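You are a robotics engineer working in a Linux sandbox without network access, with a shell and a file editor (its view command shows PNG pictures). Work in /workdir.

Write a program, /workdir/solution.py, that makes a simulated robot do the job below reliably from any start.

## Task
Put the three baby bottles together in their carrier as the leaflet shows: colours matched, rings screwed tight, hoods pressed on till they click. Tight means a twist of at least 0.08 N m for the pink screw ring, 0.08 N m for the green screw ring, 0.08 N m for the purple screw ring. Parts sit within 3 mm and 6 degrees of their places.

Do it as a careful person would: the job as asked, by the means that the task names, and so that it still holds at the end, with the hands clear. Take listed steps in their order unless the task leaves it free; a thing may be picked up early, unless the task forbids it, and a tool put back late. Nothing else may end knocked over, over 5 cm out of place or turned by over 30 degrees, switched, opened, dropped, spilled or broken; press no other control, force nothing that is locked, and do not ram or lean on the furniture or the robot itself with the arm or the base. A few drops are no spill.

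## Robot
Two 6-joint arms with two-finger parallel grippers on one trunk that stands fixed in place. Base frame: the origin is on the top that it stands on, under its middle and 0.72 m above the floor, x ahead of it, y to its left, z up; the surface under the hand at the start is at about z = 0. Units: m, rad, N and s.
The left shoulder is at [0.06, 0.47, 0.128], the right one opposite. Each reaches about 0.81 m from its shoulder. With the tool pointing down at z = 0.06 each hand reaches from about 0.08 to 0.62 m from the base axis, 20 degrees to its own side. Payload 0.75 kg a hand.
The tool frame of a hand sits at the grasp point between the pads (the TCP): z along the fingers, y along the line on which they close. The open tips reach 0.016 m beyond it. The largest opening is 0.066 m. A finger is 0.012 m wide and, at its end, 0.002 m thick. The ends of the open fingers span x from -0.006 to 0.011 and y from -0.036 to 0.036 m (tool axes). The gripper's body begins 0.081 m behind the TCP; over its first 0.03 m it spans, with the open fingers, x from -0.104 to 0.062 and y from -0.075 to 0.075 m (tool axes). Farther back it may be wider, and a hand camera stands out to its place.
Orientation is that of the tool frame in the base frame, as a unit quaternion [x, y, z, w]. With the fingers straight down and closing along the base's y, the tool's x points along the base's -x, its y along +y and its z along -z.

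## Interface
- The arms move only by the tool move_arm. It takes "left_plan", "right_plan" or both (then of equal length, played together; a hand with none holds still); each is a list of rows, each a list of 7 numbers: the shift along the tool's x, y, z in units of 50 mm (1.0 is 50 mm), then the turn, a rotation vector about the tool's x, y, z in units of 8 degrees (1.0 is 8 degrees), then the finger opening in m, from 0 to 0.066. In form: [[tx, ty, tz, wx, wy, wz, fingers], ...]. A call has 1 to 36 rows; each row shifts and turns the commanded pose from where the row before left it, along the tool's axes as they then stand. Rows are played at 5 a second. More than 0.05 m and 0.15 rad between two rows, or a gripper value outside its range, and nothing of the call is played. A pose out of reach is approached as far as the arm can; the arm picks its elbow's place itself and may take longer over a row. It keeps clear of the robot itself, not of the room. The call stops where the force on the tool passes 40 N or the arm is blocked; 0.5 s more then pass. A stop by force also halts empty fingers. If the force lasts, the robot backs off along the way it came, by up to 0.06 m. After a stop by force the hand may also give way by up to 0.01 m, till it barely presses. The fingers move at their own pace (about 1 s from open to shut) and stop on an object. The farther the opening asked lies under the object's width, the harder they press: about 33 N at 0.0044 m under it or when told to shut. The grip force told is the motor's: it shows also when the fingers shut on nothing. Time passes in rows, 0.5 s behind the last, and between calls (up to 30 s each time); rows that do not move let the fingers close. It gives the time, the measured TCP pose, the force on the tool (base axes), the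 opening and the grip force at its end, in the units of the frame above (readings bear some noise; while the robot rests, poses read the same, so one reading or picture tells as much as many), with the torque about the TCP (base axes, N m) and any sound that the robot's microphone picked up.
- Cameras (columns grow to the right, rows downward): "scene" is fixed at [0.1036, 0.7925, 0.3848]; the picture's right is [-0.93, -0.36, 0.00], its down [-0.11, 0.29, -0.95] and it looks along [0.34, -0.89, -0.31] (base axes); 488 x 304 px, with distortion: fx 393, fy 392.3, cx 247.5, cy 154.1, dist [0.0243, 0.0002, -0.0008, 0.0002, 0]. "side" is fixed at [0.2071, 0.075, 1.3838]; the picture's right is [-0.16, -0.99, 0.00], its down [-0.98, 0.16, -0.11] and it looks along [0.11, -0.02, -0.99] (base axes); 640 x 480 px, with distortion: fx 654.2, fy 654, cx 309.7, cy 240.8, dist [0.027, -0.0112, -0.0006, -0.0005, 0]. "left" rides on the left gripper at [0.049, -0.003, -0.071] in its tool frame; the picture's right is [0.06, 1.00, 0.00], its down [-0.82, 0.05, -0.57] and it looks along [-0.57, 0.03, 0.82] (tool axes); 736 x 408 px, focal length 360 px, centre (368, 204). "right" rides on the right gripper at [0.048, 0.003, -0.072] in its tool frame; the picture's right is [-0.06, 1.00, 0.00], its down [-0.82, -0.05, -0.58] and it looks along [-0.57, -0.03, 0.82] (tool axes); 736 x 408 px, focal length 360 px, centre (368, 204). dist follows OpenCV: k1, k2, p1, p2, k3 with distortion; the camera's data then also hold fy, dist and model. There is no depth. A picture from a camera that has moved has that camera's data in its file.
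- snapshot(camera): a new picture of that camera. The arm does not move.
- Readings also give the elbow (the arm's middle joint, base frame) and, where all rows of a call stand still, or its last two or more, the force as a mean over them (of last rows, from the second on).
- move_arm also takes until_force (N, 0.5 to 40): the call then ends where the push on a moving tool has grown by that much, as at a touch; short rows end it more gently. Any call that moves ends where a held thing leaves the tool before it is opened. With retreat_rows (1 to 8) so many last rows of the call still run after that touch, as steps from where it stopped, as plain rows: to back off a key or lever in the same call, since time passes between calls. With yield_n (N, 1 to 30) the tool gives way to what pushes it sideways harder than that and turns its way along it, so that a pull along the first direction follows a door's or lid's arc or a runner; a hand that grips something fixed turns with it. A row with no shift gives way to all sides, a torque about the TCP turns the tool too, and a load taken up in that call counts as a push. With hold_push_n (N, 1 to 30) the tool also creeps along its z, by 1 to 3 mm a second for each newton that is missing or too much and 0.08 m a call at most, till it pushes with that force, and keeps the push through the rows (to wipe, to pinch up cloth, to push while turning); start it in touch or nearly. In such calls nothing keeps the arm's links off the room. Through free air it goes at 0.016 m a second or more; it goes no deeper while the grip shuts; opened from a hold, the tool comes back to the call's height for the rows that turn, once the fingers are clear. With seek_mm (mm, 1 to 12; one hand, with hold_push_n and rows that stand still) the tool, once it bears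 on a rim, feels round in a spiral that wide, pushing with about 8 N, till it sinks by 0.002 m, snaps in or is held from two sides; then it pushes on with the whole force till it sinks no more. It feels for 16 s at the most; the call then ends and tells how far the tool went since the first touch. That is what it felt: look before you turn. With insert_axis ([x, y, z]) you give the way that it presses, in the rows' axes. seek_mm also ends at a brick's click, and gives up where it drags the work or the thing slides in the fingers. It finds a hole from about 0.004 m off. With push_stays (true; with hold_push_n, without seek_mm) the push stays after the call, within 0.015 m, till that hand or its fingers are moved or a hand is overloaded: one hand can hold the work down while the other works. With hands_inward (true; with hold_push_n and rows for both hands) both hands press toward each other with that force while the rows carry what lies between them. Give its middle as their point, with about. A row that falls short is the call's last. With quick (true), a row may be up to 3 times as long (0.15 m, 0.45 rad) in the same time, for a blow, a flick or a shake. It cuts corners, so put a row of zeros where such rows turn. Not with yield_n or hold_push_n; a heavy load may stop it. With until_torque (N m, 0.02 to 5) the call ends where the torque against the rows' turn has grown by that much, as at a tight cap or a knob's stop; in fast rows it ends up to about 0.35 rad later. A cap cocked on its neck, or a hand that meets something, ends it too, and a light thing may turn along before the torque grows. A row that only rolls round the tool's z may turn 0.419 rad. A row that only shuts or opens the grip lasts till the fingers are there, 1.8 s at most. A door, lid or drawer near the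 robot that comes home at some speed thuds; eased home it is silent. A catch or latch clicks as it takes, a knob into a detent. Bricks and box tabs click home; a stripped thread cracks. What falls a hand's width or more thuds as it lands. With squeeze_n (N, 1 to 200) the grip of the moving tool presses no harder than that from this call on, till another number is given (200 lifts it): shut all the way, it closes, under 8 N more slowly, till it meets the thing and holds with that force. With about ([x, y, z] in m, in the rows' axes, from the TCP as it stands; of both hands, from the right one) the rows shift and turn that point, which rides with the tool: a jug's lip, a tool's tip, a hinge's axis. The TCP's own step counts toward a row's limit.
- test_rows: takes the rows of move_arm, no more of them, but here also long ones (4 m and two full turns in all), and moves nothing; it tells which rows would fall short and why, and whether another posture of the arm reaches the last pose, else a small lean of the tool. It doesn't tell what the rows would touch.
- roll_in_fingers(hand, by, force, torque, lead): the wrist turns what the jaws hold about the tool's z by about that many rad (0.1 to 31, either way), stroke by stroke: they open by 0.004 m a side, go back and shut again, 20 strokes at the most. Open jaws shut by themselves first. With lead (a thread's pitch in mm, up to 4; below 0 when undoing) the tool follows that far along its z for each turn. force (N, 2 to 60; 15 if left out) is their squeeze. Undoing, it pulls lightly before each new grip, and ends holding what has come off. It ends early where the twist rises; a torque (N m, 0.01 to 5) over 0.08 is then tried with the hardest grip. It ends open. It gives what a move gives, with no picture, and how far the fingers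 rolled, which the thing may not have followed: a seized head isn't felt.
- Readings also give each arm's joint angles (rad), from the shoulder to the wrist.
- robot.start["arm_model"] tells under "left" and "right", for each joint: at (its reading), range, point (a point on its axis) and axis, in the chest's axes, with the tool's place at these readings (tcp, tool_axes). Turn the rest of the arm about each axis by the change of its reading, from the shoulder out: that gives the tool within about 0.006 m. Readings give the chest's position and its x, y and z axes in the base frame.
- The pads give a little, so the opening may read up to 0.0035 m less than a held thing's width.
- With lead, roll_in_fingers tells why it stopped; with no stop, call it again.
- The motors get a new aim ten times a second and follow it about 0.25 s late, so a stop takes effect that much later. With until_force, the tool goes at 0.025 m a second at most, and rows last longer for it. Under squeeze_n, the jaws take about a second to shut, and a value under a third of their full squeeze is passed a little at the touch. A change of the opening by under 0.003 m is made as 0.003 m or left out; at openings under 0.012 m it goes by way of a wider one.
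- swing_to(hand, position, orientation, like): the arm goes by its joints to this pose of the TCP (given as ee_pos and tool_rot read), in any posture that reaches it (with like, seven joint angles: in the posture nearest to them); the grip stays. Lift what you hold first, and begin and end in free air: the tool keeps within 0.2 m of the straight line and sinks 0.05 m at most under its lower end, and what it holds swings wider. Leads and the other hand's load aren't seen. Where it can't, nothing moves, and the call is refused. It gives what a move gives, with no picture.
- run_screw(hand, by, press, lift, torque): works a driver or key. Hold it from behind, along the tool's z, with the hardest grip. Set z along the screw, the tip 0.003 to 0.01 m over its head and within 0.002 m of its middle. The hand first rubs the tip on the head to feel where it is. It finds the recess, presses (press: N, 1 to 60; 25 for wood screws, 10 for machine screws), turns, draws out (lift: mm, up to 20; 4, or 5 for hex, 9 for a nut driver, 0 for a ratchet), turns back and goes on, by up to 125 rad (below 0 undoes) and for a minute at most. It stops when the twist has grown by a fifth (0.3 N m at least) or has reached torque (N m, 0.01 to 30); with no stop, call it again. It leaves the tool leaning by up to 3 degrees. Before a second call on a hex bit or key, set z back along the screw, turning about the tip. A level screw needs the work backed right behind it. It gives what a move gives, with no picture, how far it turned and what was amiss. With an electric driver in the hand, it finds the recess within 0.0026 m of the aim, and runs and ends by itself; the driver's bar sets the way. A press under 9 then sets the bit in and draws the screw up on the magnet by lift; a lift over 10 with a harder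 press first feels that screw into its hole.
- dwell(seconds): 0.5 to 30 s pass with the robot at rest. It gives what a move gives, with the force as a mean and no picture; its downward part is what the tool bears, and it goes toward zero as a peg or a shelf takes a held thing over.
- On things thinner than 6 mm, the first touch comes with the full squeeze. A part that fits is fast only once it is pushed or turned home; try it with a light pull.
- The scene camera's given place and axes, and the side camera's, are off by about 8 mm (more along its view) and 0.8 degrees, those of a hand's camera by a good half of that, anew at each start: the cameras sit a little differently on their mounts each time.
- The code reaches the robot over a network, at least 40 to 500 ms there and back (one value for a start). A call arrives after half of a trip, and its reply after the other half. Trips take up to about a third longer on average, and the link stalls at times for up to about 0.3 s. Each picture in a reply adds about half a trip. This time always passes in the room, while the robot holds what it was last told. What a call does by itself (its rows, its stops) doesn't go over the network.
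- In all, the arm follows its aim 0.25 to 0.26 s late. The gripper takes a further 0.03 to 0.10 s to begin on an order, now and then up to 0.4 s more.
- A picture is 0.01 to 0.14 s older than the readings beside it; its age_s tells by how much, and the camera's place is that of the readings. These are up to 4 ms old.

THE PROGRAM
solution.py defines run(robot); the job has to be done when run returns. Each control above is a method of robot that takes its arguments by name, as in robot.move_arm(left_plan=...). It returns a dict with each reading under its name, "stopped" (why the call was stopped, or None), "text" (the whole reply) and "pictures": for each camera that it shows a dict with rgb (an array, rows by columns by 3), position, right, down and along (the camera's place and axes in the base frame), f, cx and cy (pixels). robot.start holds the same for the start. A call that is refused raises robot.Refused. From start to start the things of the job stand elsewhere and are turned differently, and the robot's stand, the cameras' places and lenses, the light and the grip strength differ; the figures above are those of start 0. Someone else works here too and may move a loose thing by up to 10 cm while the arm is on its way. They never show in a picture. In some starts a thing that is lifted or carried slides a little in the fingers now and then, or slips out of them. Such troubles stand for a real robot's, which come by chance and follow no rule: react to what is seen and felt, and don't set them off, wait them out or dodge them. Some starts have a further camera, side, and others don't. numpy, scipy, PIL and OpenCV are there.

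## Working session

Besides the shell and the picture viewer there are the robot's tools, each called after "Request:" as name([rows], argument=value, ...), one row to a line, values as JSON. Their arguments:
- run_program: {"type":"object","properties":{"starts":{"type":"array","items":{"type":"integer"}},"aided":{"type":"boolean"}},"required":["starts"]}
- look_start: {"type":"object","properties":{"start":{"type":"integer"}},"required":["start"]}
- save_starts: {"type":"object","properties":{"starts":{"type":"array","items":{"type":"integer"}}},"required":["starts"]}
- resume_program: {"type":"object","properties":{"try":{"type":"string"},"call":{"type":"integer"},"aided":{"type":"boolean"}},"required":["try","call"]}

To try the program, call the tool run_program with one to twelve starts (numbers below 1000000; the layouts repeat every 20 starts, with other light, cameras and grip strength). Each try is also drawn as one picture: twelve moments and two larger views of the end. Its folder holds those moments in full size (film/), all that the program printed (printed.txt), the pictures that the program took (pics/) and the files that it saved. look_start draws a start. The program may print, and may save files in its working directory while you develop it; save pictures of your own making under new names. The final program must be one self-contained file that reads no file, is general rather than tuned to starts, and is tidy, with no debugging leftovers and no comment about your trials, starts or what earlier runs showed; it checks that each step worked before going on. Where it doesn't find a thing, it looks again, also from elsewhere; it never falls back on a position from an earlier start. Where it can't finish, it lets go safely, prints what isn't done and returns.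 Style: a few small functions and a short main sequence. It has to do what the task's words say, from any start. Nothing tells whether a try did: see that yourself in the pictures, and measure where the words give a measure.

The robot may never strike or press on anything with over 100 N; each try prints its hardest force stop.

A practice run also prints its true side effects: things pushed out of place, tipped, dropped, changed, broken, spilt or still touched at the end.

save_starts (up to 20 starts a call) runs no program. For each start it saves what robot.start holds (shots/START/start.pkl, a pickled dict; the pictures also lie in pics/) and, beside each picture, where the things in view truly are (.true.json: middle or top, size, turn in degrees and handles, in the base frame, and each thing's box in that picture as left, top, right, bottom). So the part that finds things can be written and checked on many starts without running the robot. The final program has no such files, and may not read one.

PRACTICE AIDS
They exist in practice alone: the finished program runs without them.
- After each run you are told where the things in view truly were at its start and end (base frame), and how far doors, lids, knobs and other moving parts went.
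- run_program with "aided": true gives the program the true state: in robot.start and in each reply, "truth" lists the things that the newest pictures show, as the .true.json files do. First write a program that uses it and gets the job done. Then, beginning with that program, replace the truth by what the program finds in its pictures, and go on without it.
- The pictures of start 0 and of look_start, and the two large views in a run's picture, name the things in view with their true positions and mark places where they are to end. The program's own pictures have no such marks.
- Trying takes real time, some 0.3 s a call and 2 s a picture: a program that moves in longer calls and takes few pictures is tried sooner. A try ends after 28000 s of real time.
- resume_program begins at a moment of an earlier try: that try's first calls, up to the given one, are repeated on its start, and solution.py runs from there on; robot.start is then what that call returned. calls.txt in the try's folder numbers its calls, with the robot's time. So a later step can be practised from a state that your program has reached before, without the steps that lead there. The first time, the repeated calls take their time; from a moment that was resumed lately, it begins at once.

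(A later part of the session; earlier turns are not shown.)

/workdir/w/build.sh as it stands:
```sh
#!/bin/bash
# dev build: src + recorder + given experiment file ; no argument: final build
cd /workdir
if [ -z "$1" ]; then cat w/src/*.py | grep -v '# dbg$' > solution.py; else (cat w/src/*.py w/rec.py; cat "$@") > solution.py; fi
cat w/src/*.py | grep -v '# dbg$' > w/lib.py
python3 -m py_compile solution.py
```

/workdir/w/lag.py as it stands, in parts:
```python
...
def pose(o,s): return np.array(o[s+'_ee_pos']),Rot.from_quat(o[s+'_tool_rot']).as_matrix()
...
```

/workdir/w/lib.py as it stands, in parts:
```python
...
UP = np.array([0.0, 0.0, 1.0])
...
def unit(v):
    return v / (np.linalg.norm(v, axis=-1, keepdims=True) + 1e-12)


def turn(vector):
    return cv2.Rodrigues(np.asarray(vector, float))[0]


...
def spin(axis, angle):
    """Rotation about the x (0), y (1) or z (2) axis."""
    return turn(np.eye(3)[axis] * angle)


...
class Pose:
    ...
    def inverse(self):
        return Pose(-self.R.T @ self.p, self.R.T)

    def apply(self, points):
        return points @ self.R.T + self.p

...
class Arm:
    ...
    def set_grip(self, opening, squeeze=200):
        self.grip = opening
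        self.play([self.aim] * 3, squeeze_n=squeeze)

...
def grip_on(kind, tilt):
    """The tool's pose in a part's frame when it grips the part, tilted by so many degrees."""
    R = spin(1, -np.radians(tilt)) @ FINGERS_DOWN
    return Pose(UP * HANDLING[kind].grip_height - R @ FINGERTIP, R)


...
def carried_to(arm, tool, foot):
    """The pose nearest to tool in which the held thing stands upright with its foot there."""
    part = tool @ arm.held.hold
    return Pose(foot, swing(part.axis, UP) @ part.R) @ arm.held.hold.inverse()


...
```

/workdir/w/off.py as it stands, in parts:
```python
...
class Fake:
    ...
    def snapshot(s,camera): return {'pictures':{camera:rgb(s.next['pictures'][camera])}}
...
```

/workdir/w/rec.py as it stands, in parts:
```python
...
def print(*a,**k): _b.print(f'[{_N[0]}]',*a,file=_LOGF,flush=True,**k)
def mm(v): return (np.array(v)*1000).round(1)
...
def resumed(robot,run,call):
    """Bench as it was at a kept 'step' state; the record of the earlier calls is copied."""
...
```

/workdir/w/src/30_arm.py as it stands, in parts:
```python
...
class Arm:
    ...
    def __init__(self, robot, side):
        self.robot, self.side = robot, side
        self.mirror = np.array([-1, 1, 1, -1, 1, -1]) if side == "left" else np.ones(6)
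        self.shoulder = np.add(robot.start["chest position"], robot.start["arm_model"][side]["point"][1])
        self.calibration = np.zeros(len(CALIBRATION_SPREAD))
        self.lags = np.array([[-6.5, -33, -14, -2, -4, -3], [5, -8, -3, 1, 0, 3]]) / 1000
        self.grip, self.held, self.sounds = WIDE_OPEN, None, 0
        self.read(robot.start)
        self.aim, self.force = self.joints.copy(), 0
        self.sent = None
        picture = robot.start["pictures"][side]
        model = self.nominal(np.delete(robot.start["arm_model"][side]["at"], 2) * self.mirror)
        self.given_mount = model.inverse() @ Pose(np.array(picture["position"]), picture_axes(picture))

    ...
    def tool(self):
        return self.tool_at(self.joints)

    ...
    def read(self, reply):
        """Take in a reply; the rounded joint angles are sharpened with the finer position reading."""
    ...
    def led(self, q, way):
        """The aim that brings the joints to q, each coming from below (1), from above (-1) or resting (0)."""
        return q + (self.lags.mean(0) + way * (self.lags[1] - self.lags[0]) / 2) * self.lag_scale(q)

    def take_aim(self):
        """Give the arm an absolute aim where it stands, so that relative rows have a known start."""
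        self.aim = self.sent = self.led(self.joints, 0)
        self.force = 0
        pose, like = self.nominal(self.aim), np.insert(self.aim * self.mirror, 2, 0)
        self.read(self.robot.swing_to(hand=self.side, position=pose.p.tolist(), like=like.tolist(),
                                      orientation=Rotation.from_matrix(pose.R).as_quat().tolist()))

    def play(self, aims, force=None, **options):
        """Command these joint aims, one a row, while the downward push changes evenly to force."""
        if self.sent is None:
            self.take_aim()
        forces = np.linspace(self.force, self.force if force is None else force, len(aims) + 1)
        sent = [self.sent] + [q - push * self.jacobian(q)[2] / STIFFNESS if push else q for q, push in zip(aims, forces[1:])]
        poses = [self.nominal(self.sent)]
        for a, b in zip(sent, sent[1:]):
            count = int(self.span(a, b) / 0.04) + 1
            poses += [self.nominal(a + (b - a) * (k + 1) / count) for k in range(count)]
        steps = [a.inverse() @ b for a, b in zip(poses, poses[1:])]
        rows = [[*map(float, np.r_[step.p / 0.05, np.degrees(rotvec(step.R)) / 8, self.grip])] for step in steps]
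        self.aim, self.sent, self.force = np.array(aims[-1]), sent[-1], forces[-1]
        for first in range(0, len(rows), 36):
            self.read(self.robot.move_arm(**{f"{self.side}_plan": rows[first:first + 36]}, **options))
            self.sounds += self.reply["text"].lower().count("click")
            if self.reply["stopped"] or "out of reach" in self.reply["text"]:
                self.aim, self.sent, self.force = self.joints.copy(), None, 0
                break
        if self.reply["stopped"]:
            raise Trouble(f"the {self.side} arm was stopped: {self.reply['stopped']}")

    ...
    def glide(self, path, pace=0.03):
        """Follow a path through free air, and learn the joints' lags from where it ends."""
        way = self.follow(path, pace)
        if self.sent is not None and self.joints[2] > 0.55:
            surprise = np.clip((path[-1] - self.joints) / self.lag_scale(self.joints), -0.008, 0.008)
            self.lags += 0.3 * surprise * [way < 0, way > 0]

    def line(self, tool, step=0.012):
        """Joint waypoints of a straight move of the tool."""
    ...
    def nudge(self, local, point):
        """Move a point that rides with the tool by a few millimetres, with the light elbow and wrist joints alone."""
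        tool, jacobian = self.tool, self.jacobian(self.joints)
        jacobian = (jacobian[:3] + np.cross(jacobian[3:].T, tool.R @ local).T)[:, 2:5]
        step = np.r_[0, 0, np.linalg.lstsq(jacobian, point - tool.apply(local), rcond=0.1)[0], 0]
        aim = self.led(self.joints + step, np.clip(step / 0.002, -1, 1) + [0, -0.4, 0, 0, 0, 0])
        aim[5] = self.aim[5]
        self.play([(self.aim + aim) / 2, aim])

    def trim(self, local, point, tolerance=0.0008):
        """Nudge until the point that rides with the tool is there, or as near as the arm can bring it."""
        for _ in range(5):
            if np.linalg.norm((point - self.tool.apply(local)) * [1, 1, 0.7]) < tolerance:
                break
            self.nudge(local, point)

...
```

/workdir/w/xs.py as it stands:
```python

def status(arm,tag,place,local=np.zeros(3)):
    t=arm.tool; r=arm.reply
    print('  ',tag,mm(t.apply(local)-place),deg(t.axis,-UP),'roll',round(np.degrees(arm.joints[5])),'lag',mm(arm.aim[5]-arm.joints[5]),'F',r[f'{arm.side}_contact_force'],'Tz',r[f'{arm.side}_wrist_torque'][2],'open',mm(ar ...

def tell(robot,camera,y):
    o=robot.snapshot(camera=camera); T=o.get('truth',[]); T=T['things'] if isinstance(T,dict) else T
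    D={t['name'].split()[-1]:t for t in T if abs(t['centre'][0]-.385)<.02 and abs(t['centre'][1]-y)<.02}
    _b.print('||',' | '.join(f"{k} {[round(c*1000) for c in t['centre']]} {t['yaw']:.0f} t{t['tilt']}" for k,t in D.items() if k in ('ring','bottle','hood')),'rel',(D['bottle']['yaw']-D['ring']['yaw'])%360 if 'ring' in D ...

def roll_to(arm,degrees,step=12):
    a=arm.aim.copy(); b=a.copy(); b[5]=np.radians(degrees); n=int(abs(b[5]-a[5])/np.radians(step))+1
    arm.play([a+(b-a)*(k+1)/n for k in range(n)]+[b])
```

```bash
cd /workdir; sed 's/ \[\([0-9]*\)\]    /\n[\1] /g' runs/017_start0/log.txt
```

```text
[497] [0.3 1.6] [1.3 1.4 4.9] [1.2 1.3 4.9] 
[501] [-0.6  1.6] [-0.5  1.6  5. ] [-0.1  1.5  4.7] 
[504] [-0.2  0.3] [0.9 0.5 4.6] [1.1 0.5 4.6] 
[507] [1.1 0.3] [1.8 0.4 4.8] [1.8 0.2 4.8] 
[512] [ 0.4 -0.6] [ 1.  -0.1  4.1] [ 0.8 -0.   4. ] 
[516] [0.9 0.6] [0.6 0.1 1.6] [1.1 0.7 1.6] IN
[522] [-0.1  1.2] [0.6 1.7 5.1] [0.6 1.8 5. ] 
[529] [-0.2  0.4] [1.4 1.3 4.9] [1.  0.9 4.9] 
[533] [-0.6  0.3] [-0.4 -0.8  1.5] [ 0.6 -0.1  1.7] IN
[536] [-0.4 -0.1] [0.1 0.1 5.2] [0.2 0.4 3.4] 
[539] [ 0.9 -0. ] [1.7 0.9 3.8] [0.8 0.2 3.6] 
[542] [0.3 1.7] [1.  2.5 5. ] [1.6 2.5 4.8] 
[547] [1.4 1. ] [1.5 2.  4.4] [2.9 1.5 2.2] IN
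[555] [ 0.4 -0. ] [1.4 0.3 5.3] [1.6 0.6 4.5] 
[558] [-0.5  1.6] [1.  1.9 4. ] [0.6 2.3 4. ] 
[561] [ 0.3 -0.4] [1.1 0.6 3.9] [1.3 0.7 3.8] 
[568] [0.6 1.2] [1.5 2.1 4. ] [1.7 2.1 4. ] 
[571] [0.6 1.5] [0.7 0.9 4.1] [1.6 2.2 4.1] 
[574] [-0.8  0.6] [0.4 0.6 4. ] [0.5 0.7 3.9] 
[577] [ 0.2 -0.6] [0.9 0.6 4. ] [0.9 0.7 3.8] 
[580] [0.6 1.3] [0.6 1.9 2. ] [1.2 1.3 1.2] IN
[584] [ 0.5 -0.1] [1.9 0.1 4.1] [1.3 1.1 4. ] 
[588] [1.1 0.5] [1.9 1.  3.8] [2.2 2.  4. ] 
[591] [0.3 1.1] [1.9 1.8 3.6] [2.  2.  3.4] 
[595] [-0.5  1.3] [-0.5  0.9  3.8] [0.4 1.1 4.1] 
[598] [0.7 1.2] [2.  1.3 3.5] [2.1 2.  3.4] 
[602] [-0.4  1.2] [0.5 1.7 5.6] [0.7 1.7 3.8] 
[606] [-0.4 -0.5] [ 0.2 -0.2  5.7] [ 0.6 -0.2  3.9] 
[609] [1.2 1.4] [1.8 1.4 5.4] [2.  1.5 3.5] 
[612] [1.2 0.4] [2.7 0.8 4.4] [3.1 1.2 3.9] 
[617] [-0.2 -0.7] [ 0.1 -0.1  4. ] [0.9 0.4 4. ] 
[625] [0.6 1. ] [1.5 1.1 4. ] [1.7 1.4 3.9] 
[628] [ 1.1 -0. ] [2.1 0.7 3.7] [2.6 1.3 3.7] 
[636] [-0.4  0.8] [0.7 1.9 6.8] [0.3 1.6 4.3] 
[642] [1.  1.6] [2.2 1.8 3.6] [2.6 2.1 1.9] IN
|| bottle [384, -98, 68] 163 t0 | ring [384, -98, 121] -116 t0 | hood [384, -98, 153] -80 t1 rel 279.0
[644]    ease [2.3 1.7 0.4] 6.3 roll 2 lag 3.7 F [-4.9, -4.9, -1.3] Tz 0.05 open 48.1 15.2  || bottle [384, -98, 68] 163 t0 | ring [384, -98, 121] -116 t0 | hood [384, -98, 152] -80 t0 rel 279.0
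[650]   locate purple hood 0.92 [ 386.  -100.   126.6] moved [-1.1 -1.2 -0.8] 2.1
|| bottle [384, -98, 68] 163 t0 | ring [384, -98, 121] -116 t0 | hood [384, -98, 151] -80 t0 rel 279.0
[656]    over [0.4 0.1 3.4] 0.6 roll -1 lag 7.4 F [-3.3, -4.1, -4.9] Tz 0.04 open 0.0 22.7  || bottle [384, -98, 68] 163 t0 | ring [384, -98, 121] -116 t0 | hood [384, -98, 151] -80 t0 rel 279.0
[658]    peck [1.  0.9 1.1] 0.4 roll -1 lag 7.4 F [8.4, 9.7, 6.0] Tz 0.03 open 0.0 22.2  || bottle [384, -98, 68] 163 t0 | ring [384, -97, 121] -116 t0 | hood [385, -98, 150] -80 t0 rel 279.0
[660]    peck [0.2 0.  1.3] 0.7 roll -1 lag 5.4 F [4.6, 3.9, 1.9] Tz 0.01 open 0.0 22.8  || bottle [384, -98, 68] 163 t0 | ring [384, -98, 121] -116 t0 | hood [384, -98, 151] -80 t0 rel 279.0
[662]    bear 4 [1.2 0.6 0.8] 0.5 roll -1 lag 4.6 F [3.7, 4.7, 9.6] Tz 0.03 open 0.0 22.8  || bottle [384, -98, 68] 163 t0 | ring [385, -98, 121] -116 t0 | hood [385, -98, 150] -80 t0 rel 279.0
[664]    bear 8 [1.5 1.1 0.5] 0.4 roll -1 lag 6.6 F [4.0, 4.1, 15.2] Tz 0.04 open 0.0 22.7  || bottle [385, -97, 68] 163 t0 | ring [385, -97, 121] -116 t0 | hood [385, -98, 150] -80 t0 rel 279.0
[666]    bear 12 [1.9 1.  0.7] 0.6 roll -1 lag 4.6 F [-1.5, -2.9, 12.6] Tz 0.04 open 0.0 22.6  || bottle [385, -98, 68] 163 t0 | ring [385, -98, 121] -116 t0 | hood [385, -98, 150] -80 t0 rel 279.0
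[668]    bear 16 [2.2 1.2 0.4] 0.8 roll -1 lag 4.6 F [0.1, 1.0, 17.8] Tz 0.04 open 0.0 22.9  || bottle [385, -98, 68] 163 t0 | ring [385, -98, 121] -116 t0 | hood [385, -98, 150] -80 t1 rel 279.0
[670]    TEXT move_arm heard: snap
[670]    bear 20 [ 1.8  0.7 -0.5] 1.1 roll -1 lag 4.6 F [-5.6, -6.7, 17.0] Tz 0.05 open 0.0 22.8  || bottle [385, -98, 68] 163 t0 | ring [385, -98, 121] -116 t0 | hood [385, -98, 149] -80 t0 rel 279.0
[672]    bear 24 [ 2.1  1.3 -0.8] 1.1 roll -1 lag 4.6 F [1.1, 3.0, 26.8] Tz 0.0 open 0.0 22.9  || bottle [385, -97, 68] 163 t0 | ring [385, -97, 120] -116 t0 | hood [385, -97, 149] -80 t1 rel 279.0
[674]    bear 28 [ 2.3  1.2 -0.8] 1.1 roll -1 lag 4.6 F [5.8, 7.1, 33.0] Tz 0.04 open 0.0 22.9  || bottle [385, -97, 68] 163 t0 | ring [385, -97, 120] -116 t0 | hood [385, -97, 149] -80 t1 rel 279.0
[676]    bear 32 [ 1.9  0.6 -0.9] 1.3 roll -1 lag 2.6 F [0.6, 1.1, 33.3] Tz 0.1 open 0.0 22.7  || bottle [385, -98, 68] 163 t0 | ring [385, -98, 120] -116 t0 | hood [385, -98, 149] -80 t0 rel 279.0
|| bottle [385, -98, 68] 163 t0 | ring [385, -98, 121] -116 t0 | hood [385, -98, 149] -80 t0 rel 279.0
```

```bash
cd /workdir/w
python3 - <<'E'
p='src/30_arm.py'; s=open(p).read()
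s=s.replace('''        aim = self.led(self.joints + step, np.clip(step / 0.002, -1, 1) + [0, -0.4, 0, 0, 0, 0])
        aim[5] = self.aim[5]
        self.play([(self.aim + aim) / 2, aim])
''','''        aim = self.aim.copy()
        aim[2:5] = self.led(self.joints + step, np.clip(step / 0.002, -1, 1))[2:5]
        self.play([(self.aim + aim) / 2, aim])
''')
s=s.replace('''        """Nudge until the point that rides with the tool is there, or as near as the arm can bring it."""
''','''        """Let the heavy joints rest, and nudge until the point that rides with the tool is there."""
        self.aim[:2] = self.led(self.joints, np.array([0, -0.3, 0, 0, 0, 0]))[:2]
''')
s=s.replace('self.sounds += self.reply["text"].lower().count("click")','self.snaps += "snap" in self.reply["text"] or "click" in self.reply["text"]').replace('self.sounds','self.snaps')
s=s.replace("self.aim = self.sent = self.led(self.joints, 0)\n        self.force = 0","self.aim, self.sent, self.force = self.led(self.joints, 0), self.led(self.joints, 0), 0")
s=s.replace("np.array(aims[-1]), sent[-1], forces[-1]","np.array(aims[-1]), np.array(sent[-1]), forces[-1]")
open(p,'w').write(s)
E
cat > x6.py <<'E'

def run(robot):
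    bench=resumed(robot,'015_start0',493); robot=bench.robot
    try:
        arm=bench.arms[1]; thing=arm.held; foot=thing.hold.p; arm.sent=arm.aim.copy()
        seat=np.r_[bench.stacks['purple'][1].pose.p[:2],0.126]
        rnd=np.random.default_rng(1); level=carried_to(arm,arm.tool,seat)
        u=unit(level.R[:,0]*[1,1,0]); print(u)
        for k in range(20):
            tilt=(3,5)[k%2]
            off=np.r_[rnd.uniform(-.0012,.0012,2),0]; c=seat+off
            R=turn(np.cross(UP,u)*np.radians(tilt))@level.R
            arm.glide(arm.line(Pose(c+UP*0.012+u*0.0015-R@foot,R)),0.01)
            arm.trim(foot,c+UP*0.009+u*0.0015)
            log=[]
            for du,h in ((1.5,5.5),(1.5,None),(-0.5,None),(-2,None),(-2,None)):
                z=h/1000 if h else (arm.tool.apply(foot)-seat)[2]-0.002
                arm.nudge(foot,c+u*du/1000+UP*z); d=arm.tool.apply(foot)-seat; log.append(mm([d@u,d@np.cross(UP,u),d[2]]))
            print(tilt,mm([off@u,off@np.cross(UP,u)]),*log,end=' '); tell(robot,'right',-.098)
            arm.nudge(foot,arm.tool.apply(foot)+u*0.001+UP*0.005)
    except Exception: print(traceback.format_exc())
E
./build.sh w/xs.py w/x6.py
```

```text
(no output)
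```

Request:
resume_program(try="015_start0", call=493, aided=true)

```text
start 0: the program ran to its end; ended at 859 s after 211 calls; force stops 0; side effects: fb hood purple is still touched; picture: runs/018_start0/film.png
truly, at the start (base frame, m): pink baby bottle middle [0.378, 0.329, 0.06], turned 96.0 degrees; air valve middle [0.29, 0.102, 0.021], turned -95.0 degrees; rubber teat middle [0.188, -0.073, 0.025], turned 162.0 degrees; green baby bottle middle [0.508, 0.31, 0.06], turned -66.0 degrees; air valve middle [0.134, 0.166, 0.013], turned -31.0 degrees; rubber teat middle [0.175, 0.008, 0.021], turned -76.0 degrees; purple baby bottle middle [0.381, 0.196, 0.06], turned 102.0 degrees; air valve middle [0.22, 0.273, 0.021], turned -133.0 degrees; rubber teat middle [0.221, 0.103, 0.029], turned 169.0 degrees; pink screw ring middle [0.5, -0.215, 0.02], turned -94.0 degrees; pink bottle hood middle [0.479, -0.33, 0.031], turned -77.0 degrees; green screw ring middle [0.4, -0.215, 0.02], turned -92.0 degrees; green bottle hood middle [0.389, -0.331, 0.031], turned -48.0 degrees; purple screw ring middle [0.298, -0.266, 0.02], turned -25.0 degrees; purple bottle hood middle [0.189, -0.183, 0.028], turned -33.0 degrees; bottle carrier middle [0.385, -0.01, 0.026], turned -90.0 degrees
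truly, at the end (base frame, m): pink baby bottle middle [0.384, 0.079, 0.068], turned 50.0 degrees; rubber teat middle [0.386, -0.098, 0.144], turned 160.0 degrees; green baby bottle middle [0.385, -0.009, 0.068], turned -109.0 degrees; air valve middle [0.386, -0.009, 0.122], turned -15.0 degrees; rubber teat middle [0.175, 0.008, 0.021], turned -76.0 degrees; purple baby bottle middle [0.385, -0.098, 0.068], turned 170.0 degrees; air valve middle [0.384, 0.079, 0.122], turned -132.0 degrees; rubber teat middle [0.387, -0.009, 0.144], turned 160.0 degrees; pink screw ring middle [0.5, -0.215, 0.02], turned -94.0 degrees; pink bottle hood middle [0.479, -0.33, 0.031], turned -77.0 degrees; green screw ring middle [0.4, -0.215, 0.02], turned -92.0 degrees; green bottle hood middle [0.389, -0.331, 0.031], turned -48.0 degrees; purple screw ring middle [0.385, -0.098, 0.121], turned -110.0 degrees; purple bottle hood middle [0.382, -0.1, 0.16], turned -80.0 degrees; bottle carrier middle [0.385, -0.009, 0.026], turned -90.0 degrees; grey work board middle [0.385, -0.01, 0.007], turned -90.0 degrees
```

```bash
cd /workdir; sed 's/ \[\([0-9]*\)\]    /\n[\1] /g; s/bottle[^|]*|//; s/rel.*//' runs/018_start0/log.txt
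```

```text
[493] [-0.7  -0.72  0.  ]
[504] 3 [-0.8 -0.7] [ 0.8 -1.1  6.6] [ 0.7 -0.7  5.5] [-0.7 -1.   4.6] [-1.7 -1.3  4. ] [-2.2 -0.9  3. ] ||  ring [385, -97, 121] -115 t1 | hood [384, -98, 152] -76 t4 
[517] 5 [-0.2 -1.4] [ 1.5 -2.1  6.4] [ 1.5 -2.   6.4] [-0.1 -1.7  6.5] [-1.4 -1.9  7. ] [-1.5 -1.8  7. ] ||  ring [386, -96, 121] -114 t1 | hood [382, -98, 157] -76 t5 
[525] 3 [ 0.4 -0.2] [ 1.7 -0.4  5.5] [ 1.7 -0.3  5.4] [-0.7 -0.1  5.7] [-1.8 -0.   5.2] [-1.8  0.1  4. ] ||  ring [387, -96, 121] -112 t2 | hood [384, -99, 154] -78 t9 
[534] 5 [-0.4  0.7] [0.1 0.4 7.5] [1.  0.6 6.1] [0.4 0.3 4.7] [-1.8  0.3  2.1] [-2.6  0.3  2. ] ||  ring [385, -98, 121] -112 t0 | hood [384, -99, 152] -79 t6 
[545] 3 [0.7 0.9] [1.8 0.6 6.2] [1.6 0.8 4.7] [0.  0.7 4.6] [-1.1  0.7  4.9] [-1.6  0.7  4.8] ||  ring [387, -96, 121] -111 t2 | hood [384, -100, 155] -79 t6 
[554] 5 [-0.5  0.4] [1.6 0.5 6. ] [1.  0.5 5.7] [-0.9  0.5  4.5] [-2.5  0.6  3.8] [-2.6  0.6  3.8] ||  ring [387, -97, 121] -111 t1 | hood [384, -99, 154] -79 t9 
[565] 3 [-0.2 -0.8] [ 1.  -0.7  5.2] [ 0.5 -0.5  4.9] [-0.6 -0.3  5.1] [-1.9 -0.1  5.4] [-3.  -0.2  5.1] ||  ring [387, -96, 121] -110 t2 | hood [384, -98, 155] -80 t8 
[577] 5 [ 0.4 -0.3] [ 2.6 -0.3  4.7] [ 2.  -0.2  4.2] [-0.4 -0.2  4.7] [-0.6 -0.2  4.7] [-0.7 -0.1  4.7] ||  ring [387, -96, 121] -109 t2 | hood [382, -100, 155] -80 t9 
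[586] 3 [ 0.8 -0.5] [ 1.8 -0.9  6.1] [ 1.4 -1.1  5.6] [ 0.1 -1.1  5.2] [-1.2 -0.9  4.8] [-1.8 -0.9  4.8] ||  ring [385, -98, 121] -109 t0 | hood [383, -99, 155] -80 t7 
[598] 5 [ 0.9 -0.1] [ 2.9 -0.5  5.8] [ 2.9 -0.2  4.1] [0.7 0.4 4.3] [-0.7  0.8  4.4] [-1.7  0.5  4.5] ||  ring [388, -96, 122] -108 t3 | hood [383, -100, 155] -80 t9 
[607] 3 [-0.   0.8] [1.8 0.1 4.7] [1.6 0.1 3.5] [0.3 0.3 3.2] [-2.5  0.8  3.3] [-2.6  0.8  3.3] ||  ring [387, -96, 121] -108 t2 | hood [384, -99, 154] -80 t8 
[616] 5 [-0.8 -0.8] [ 0.4 -0.8  7.5] [ 0.7 -1.1  6.7] [-1.6 -0.6  6.4] [-2.3 -0.4  6.4] [-2.3 -0.3  6.5] ||  ring [386, -97, 121] -108 t1 | hood [383, -99, 157] -80 t9 
[626] 3 [-1.2  0.4] [0.1 0.4 5.2] [-0.4  0.1  3.2] [-2.4  0.4  3.2] [-3.2  0.4  3.2] [-3.6  0.4  3.2] ||  ring [388, -95, 121] -107 t2 | hood [385, -98, 154] -80 t8 
[635] 5 [0.3 0.4] [2.5 0.3 4.8] [1.5 0.2 3.6] [-0.2  0.1  2.9] [-1.7  0.2  1.9] [-2.   0.2  1.9] ||  ring [385, -98, 121] -107 t0 | hood [383, -100, 152] -80 t7 
[647] 3 [-0.2 -1.4] [ 0.6 -1.6  4.6] [ 0.9 -1.4  4.6] [-1.6 -1.   4.8] [-2.2 -0.8  4.9] [-2.3 -0.8  4.9] ||  ring [387, -96, 121] -107 t1 | hood [383, -98, 156] -80 t6 
[656] 5 [0.6 0.7] [1.6 0.8 6. ] [2.3 0.6 4.1] [ 0.1 -0.3  4.1] [-0.3 -0.3  4.2] [-0.6 -0.2  4.2] ||  ring [386, -95, 121] -108 t1 | hood [382, -100, 155] -80 t7 
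[669] 3 [-0.7 -0.3] [ 1.1 -0.3  4. ] [ 0.1 -0.2  3.5] [-0.2 -0.1  3.5] [-2.   0.1  3.8] [-2.6  0.2  3.5] ||  ring [387, -96, 121] -107 t2 | hood [384, -99, 154] -81 t7 
[679] 5 [-0.9 -0.5] [ 1.1 -0.4  4.9] [ 0.5 -0.2  3.8] [-1.  -0.4  3.5] [-2.1 -0.6  2.4] [-2.4 -0.6  2.4] ||  ring [385, -97, 121] -107 t0 | hood [383, -99, 153] -80 t9 
[692] 3 [ 0.7 -0.8] [ 2.  -1.   5.5] [ 2.2 -0.5  4. ] [ 0.1 -0.5  4.3] [-1.2 -0.4  4.6] [-1.7 -0.3  4.7] ||  ring [388, -95, 121] -106 t2 | hood [383, -99, 155] -81 t7 
[702] 5 [0.8 0.7] [ 2.9 -0.   4.6] [ 1.6 -0.1  3.1] [0.4 0.3 3.1] [-1.2  0.4  2.1] [-1.6  0.4  2. ] ||  ring [385, -97, 121] -106 t0 | hood [383, -100, 153] -80 t8 
```

```bash
cd /workdir/w; cat > x6.py <<'E'

def run(robot):
    bench=resumed(robot,'015_start0',493); robot=bench.robot
    try:
        arm=bench.arms[1]; thing=arm.held; foot=thing.hold.p; arm.sent=arm.aim.copy()
        seat=np.r_[bench.stacks['purple'][1].pose.p[:2],0.126]+[0.0005,0.0003,0]
        rnd=np.random.default_rng(1); level=carried_to(arm,arm.tool,seat)
        def hood():
            T=robot.snapshot(camera='right')['truth']; T=T['things'] if isinstance(T,dict) else T
            t=next(t for t in T if t['name']=='purple bottle hood'); return [round(c*1000) for c in t['centre']],t['tilt']
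        def go(heading,h):
            R=spin(2,np.radians(heading))@level.R
            arm.glide(arm.line(Pose(seat+UP*h-R@foot,R)),0.02)
        for k in range(14):
            off=np.r_[rnd.uniform(-.0015,.0015,2),0]
            arm.trim(foot,seat+off+UP*0.0075); log=[mm(arm.tool.apply(foot)-seat)]
            arm.set_grip(0.053); log.append(hood())
            foot=grip_on('hood',0).inverse().p
            for heading in (0,90,45,-45,0,90):
                if log[-1][1]<=1 and log[-1][0][2]<=151: break
                go(heading,0.0); 
                for side in (1,-1,0): arm.nudge(foot,seat+arm.tool.R[:,1]*side*0.004)
                log.append(hood())
            print(*log)
            arm.set_grip(0.06); go(0,0.002); arm.trim(foot,seat+UP*0.002); arm.set_grip(0,15); go(0,0.011)
    except Exception: print(traceback.format_exc())
E
./build.sh w/xs.py w/x6.py
```

```text
(no output)
```

Request:
resume_program(try="015_start0", call=493, aided=true)

```text
start 0: the program ran to its end; ended at 967 s after 246 calls; force stops 0; side effects: fb hood purple is still touched; picture: runs/019_start0/film.png
truly, at the start (base frame, m): pink baby bottle middle [0.378, 0.329, 0.06], turned 96.0 degrees; air valve middle [0.29, 0.102, 0.021], turned -95.0 degrees; rubber teat middle [0.188, -0.073, 0.025], turned 162.0 degrees; green baby bottle middle [0.508, 0.31, 0.06], turned -66.0 degrees; air valve middle [0.134, 0.166, 0.013], turned -31.0 degrees; rubber teat middle [0.175, 0.008, 0.021], turned -76.0 degrees; purple baby bottle middle [0.381, 0.196, 0.06], turned 102.0 degrees; air valve middle [0.22, 0.273, 0.021], turned -133.0 degrees; rubber teat middle [0.221, 0.103, 0.029], turned 169.0 degrees; pink screw ring middle [0.5, -0.215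, 0.02], turned -94.0 degrees; pink bottle hood middle [0.479, -0.33, 0.031], turned -77.0 degrees; green screw ring middle [0.4, -0.215, 0.02], turned -92.0 degrees; green bottle hood middle [0.389, -0.331, 0.031], turned -48.0 degrees; purple screw ring middle [0.298, -0.266, 0.02], turned -25.0 degrees; purple bottle hood middle [0.189, -0.183, 0.028], turned -33.0 degrees; bottle carrier middle [0.385, -0.01, 0.026], turned -90.0 degrees
truly, at the end (base frame, m): pink baby bottle middle [0.384, 0.078, 0.068], turned 50.0 degrees; rubber teat middle [0.39, -0.093, 0.145], turned 164.0 degrees; green baby bottle middle [0.385, -0.01, 0.068], turned -110.0 degrees; air valve middle [0.384, -0.01, 0.122], turned -16.0 degrees; rubber teat middle [0.175, 0.008, 0.021], turned -76.0 degrees; purple baby bottle middle [0.386, -0.097, 0.069], turned 172.0 degrees; air valve middle [0.384, 0.078, 0.122], turned -132.0 degrees; rubber teat middle [0.385, -0.01, 0.144], turned 158.0 degrees; pink screw ring middle [0.5, -0.215, 0.02], turned -94.0 degrees; pink bottle hood middle [0.479, -0.33, 0.031], turned -77.0 degrees; green screw ring middle [0.4, -0.215, 0.02], turned -92.0 degrees; green bottle hood middle [0.389, -0.331, 0.031], turned -48.0 degrees; purple screw ring middle [0.389, -0.095, 0.122], turned -107.0 degrees; purple bottle hood middle [0.402, -0.081, 0.155], turned -7.0 degrees; bottle carrier middle [0.385, -0.01, 0.026], turned -90.0 degrees; grey work board middle [0.385, -0.01, 0.007], turned -90.0 degrees
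```

```bash
cd /workdir; cat runs/019_start0/log.txt
```

```text
[503] [-0.2  1.5  7.6] ([386, -95, 152], 8) ([384, -98, 151], 0)
[512] [-1.1  1.5  8.3] ([384, -98, 151], 0)
[527] [-0.6 -0.6  7.6] ([383, -98, 151], 0)
[536] [0.5 0.1 7.8] ([384, -98, 151], 0)
[563] [-0.1 -1.4  7.6] ([383, -103, 153], 8) ([382, -102, 152], 8) ([385, -98, 151], 2) ([384, -99, 151], 0)
[579] [1.1 0.1 7. ] ([388, -97, 153], 8) ([385, -99, 151], 0)
[587] [-0.5  0.6  7.4] ([384, -99, 151], 0)
[596] [-0.8  0.5  7.9] ([384, -98, 151], 0)
[605] [-0.9 -0.7  7.8] ([384, -98, 151], 0)
[619] [-1.4 -0.7  7.6] ([384, -99, 151], 0)
[629] [0.7 0.  7.7] ([384, -99, 151], 0)
[638] [0.2 1.8 8.4] ([384, -99, 151], 0)
[684] [1.1 1.5 8.9] ([388, -93, 153], 11) ([394, -88, 151], 21) ([377, -85, 151], 20) ([383, -83, 151], 22) ([399, -97, 152], 20) ([398, -91, 151], 22) ([377, -87, 154], 16)
[730] [-0.6 -0.2  6.8] ([394, -87, 151], 21) ([394, -87, 151], 21) ([374, -81, 152], 23) ([385, -84, 151], 21) ([403, -97, 153], 22) ([394, -87, 151], 21) ([375, -85, 153], 21)
```

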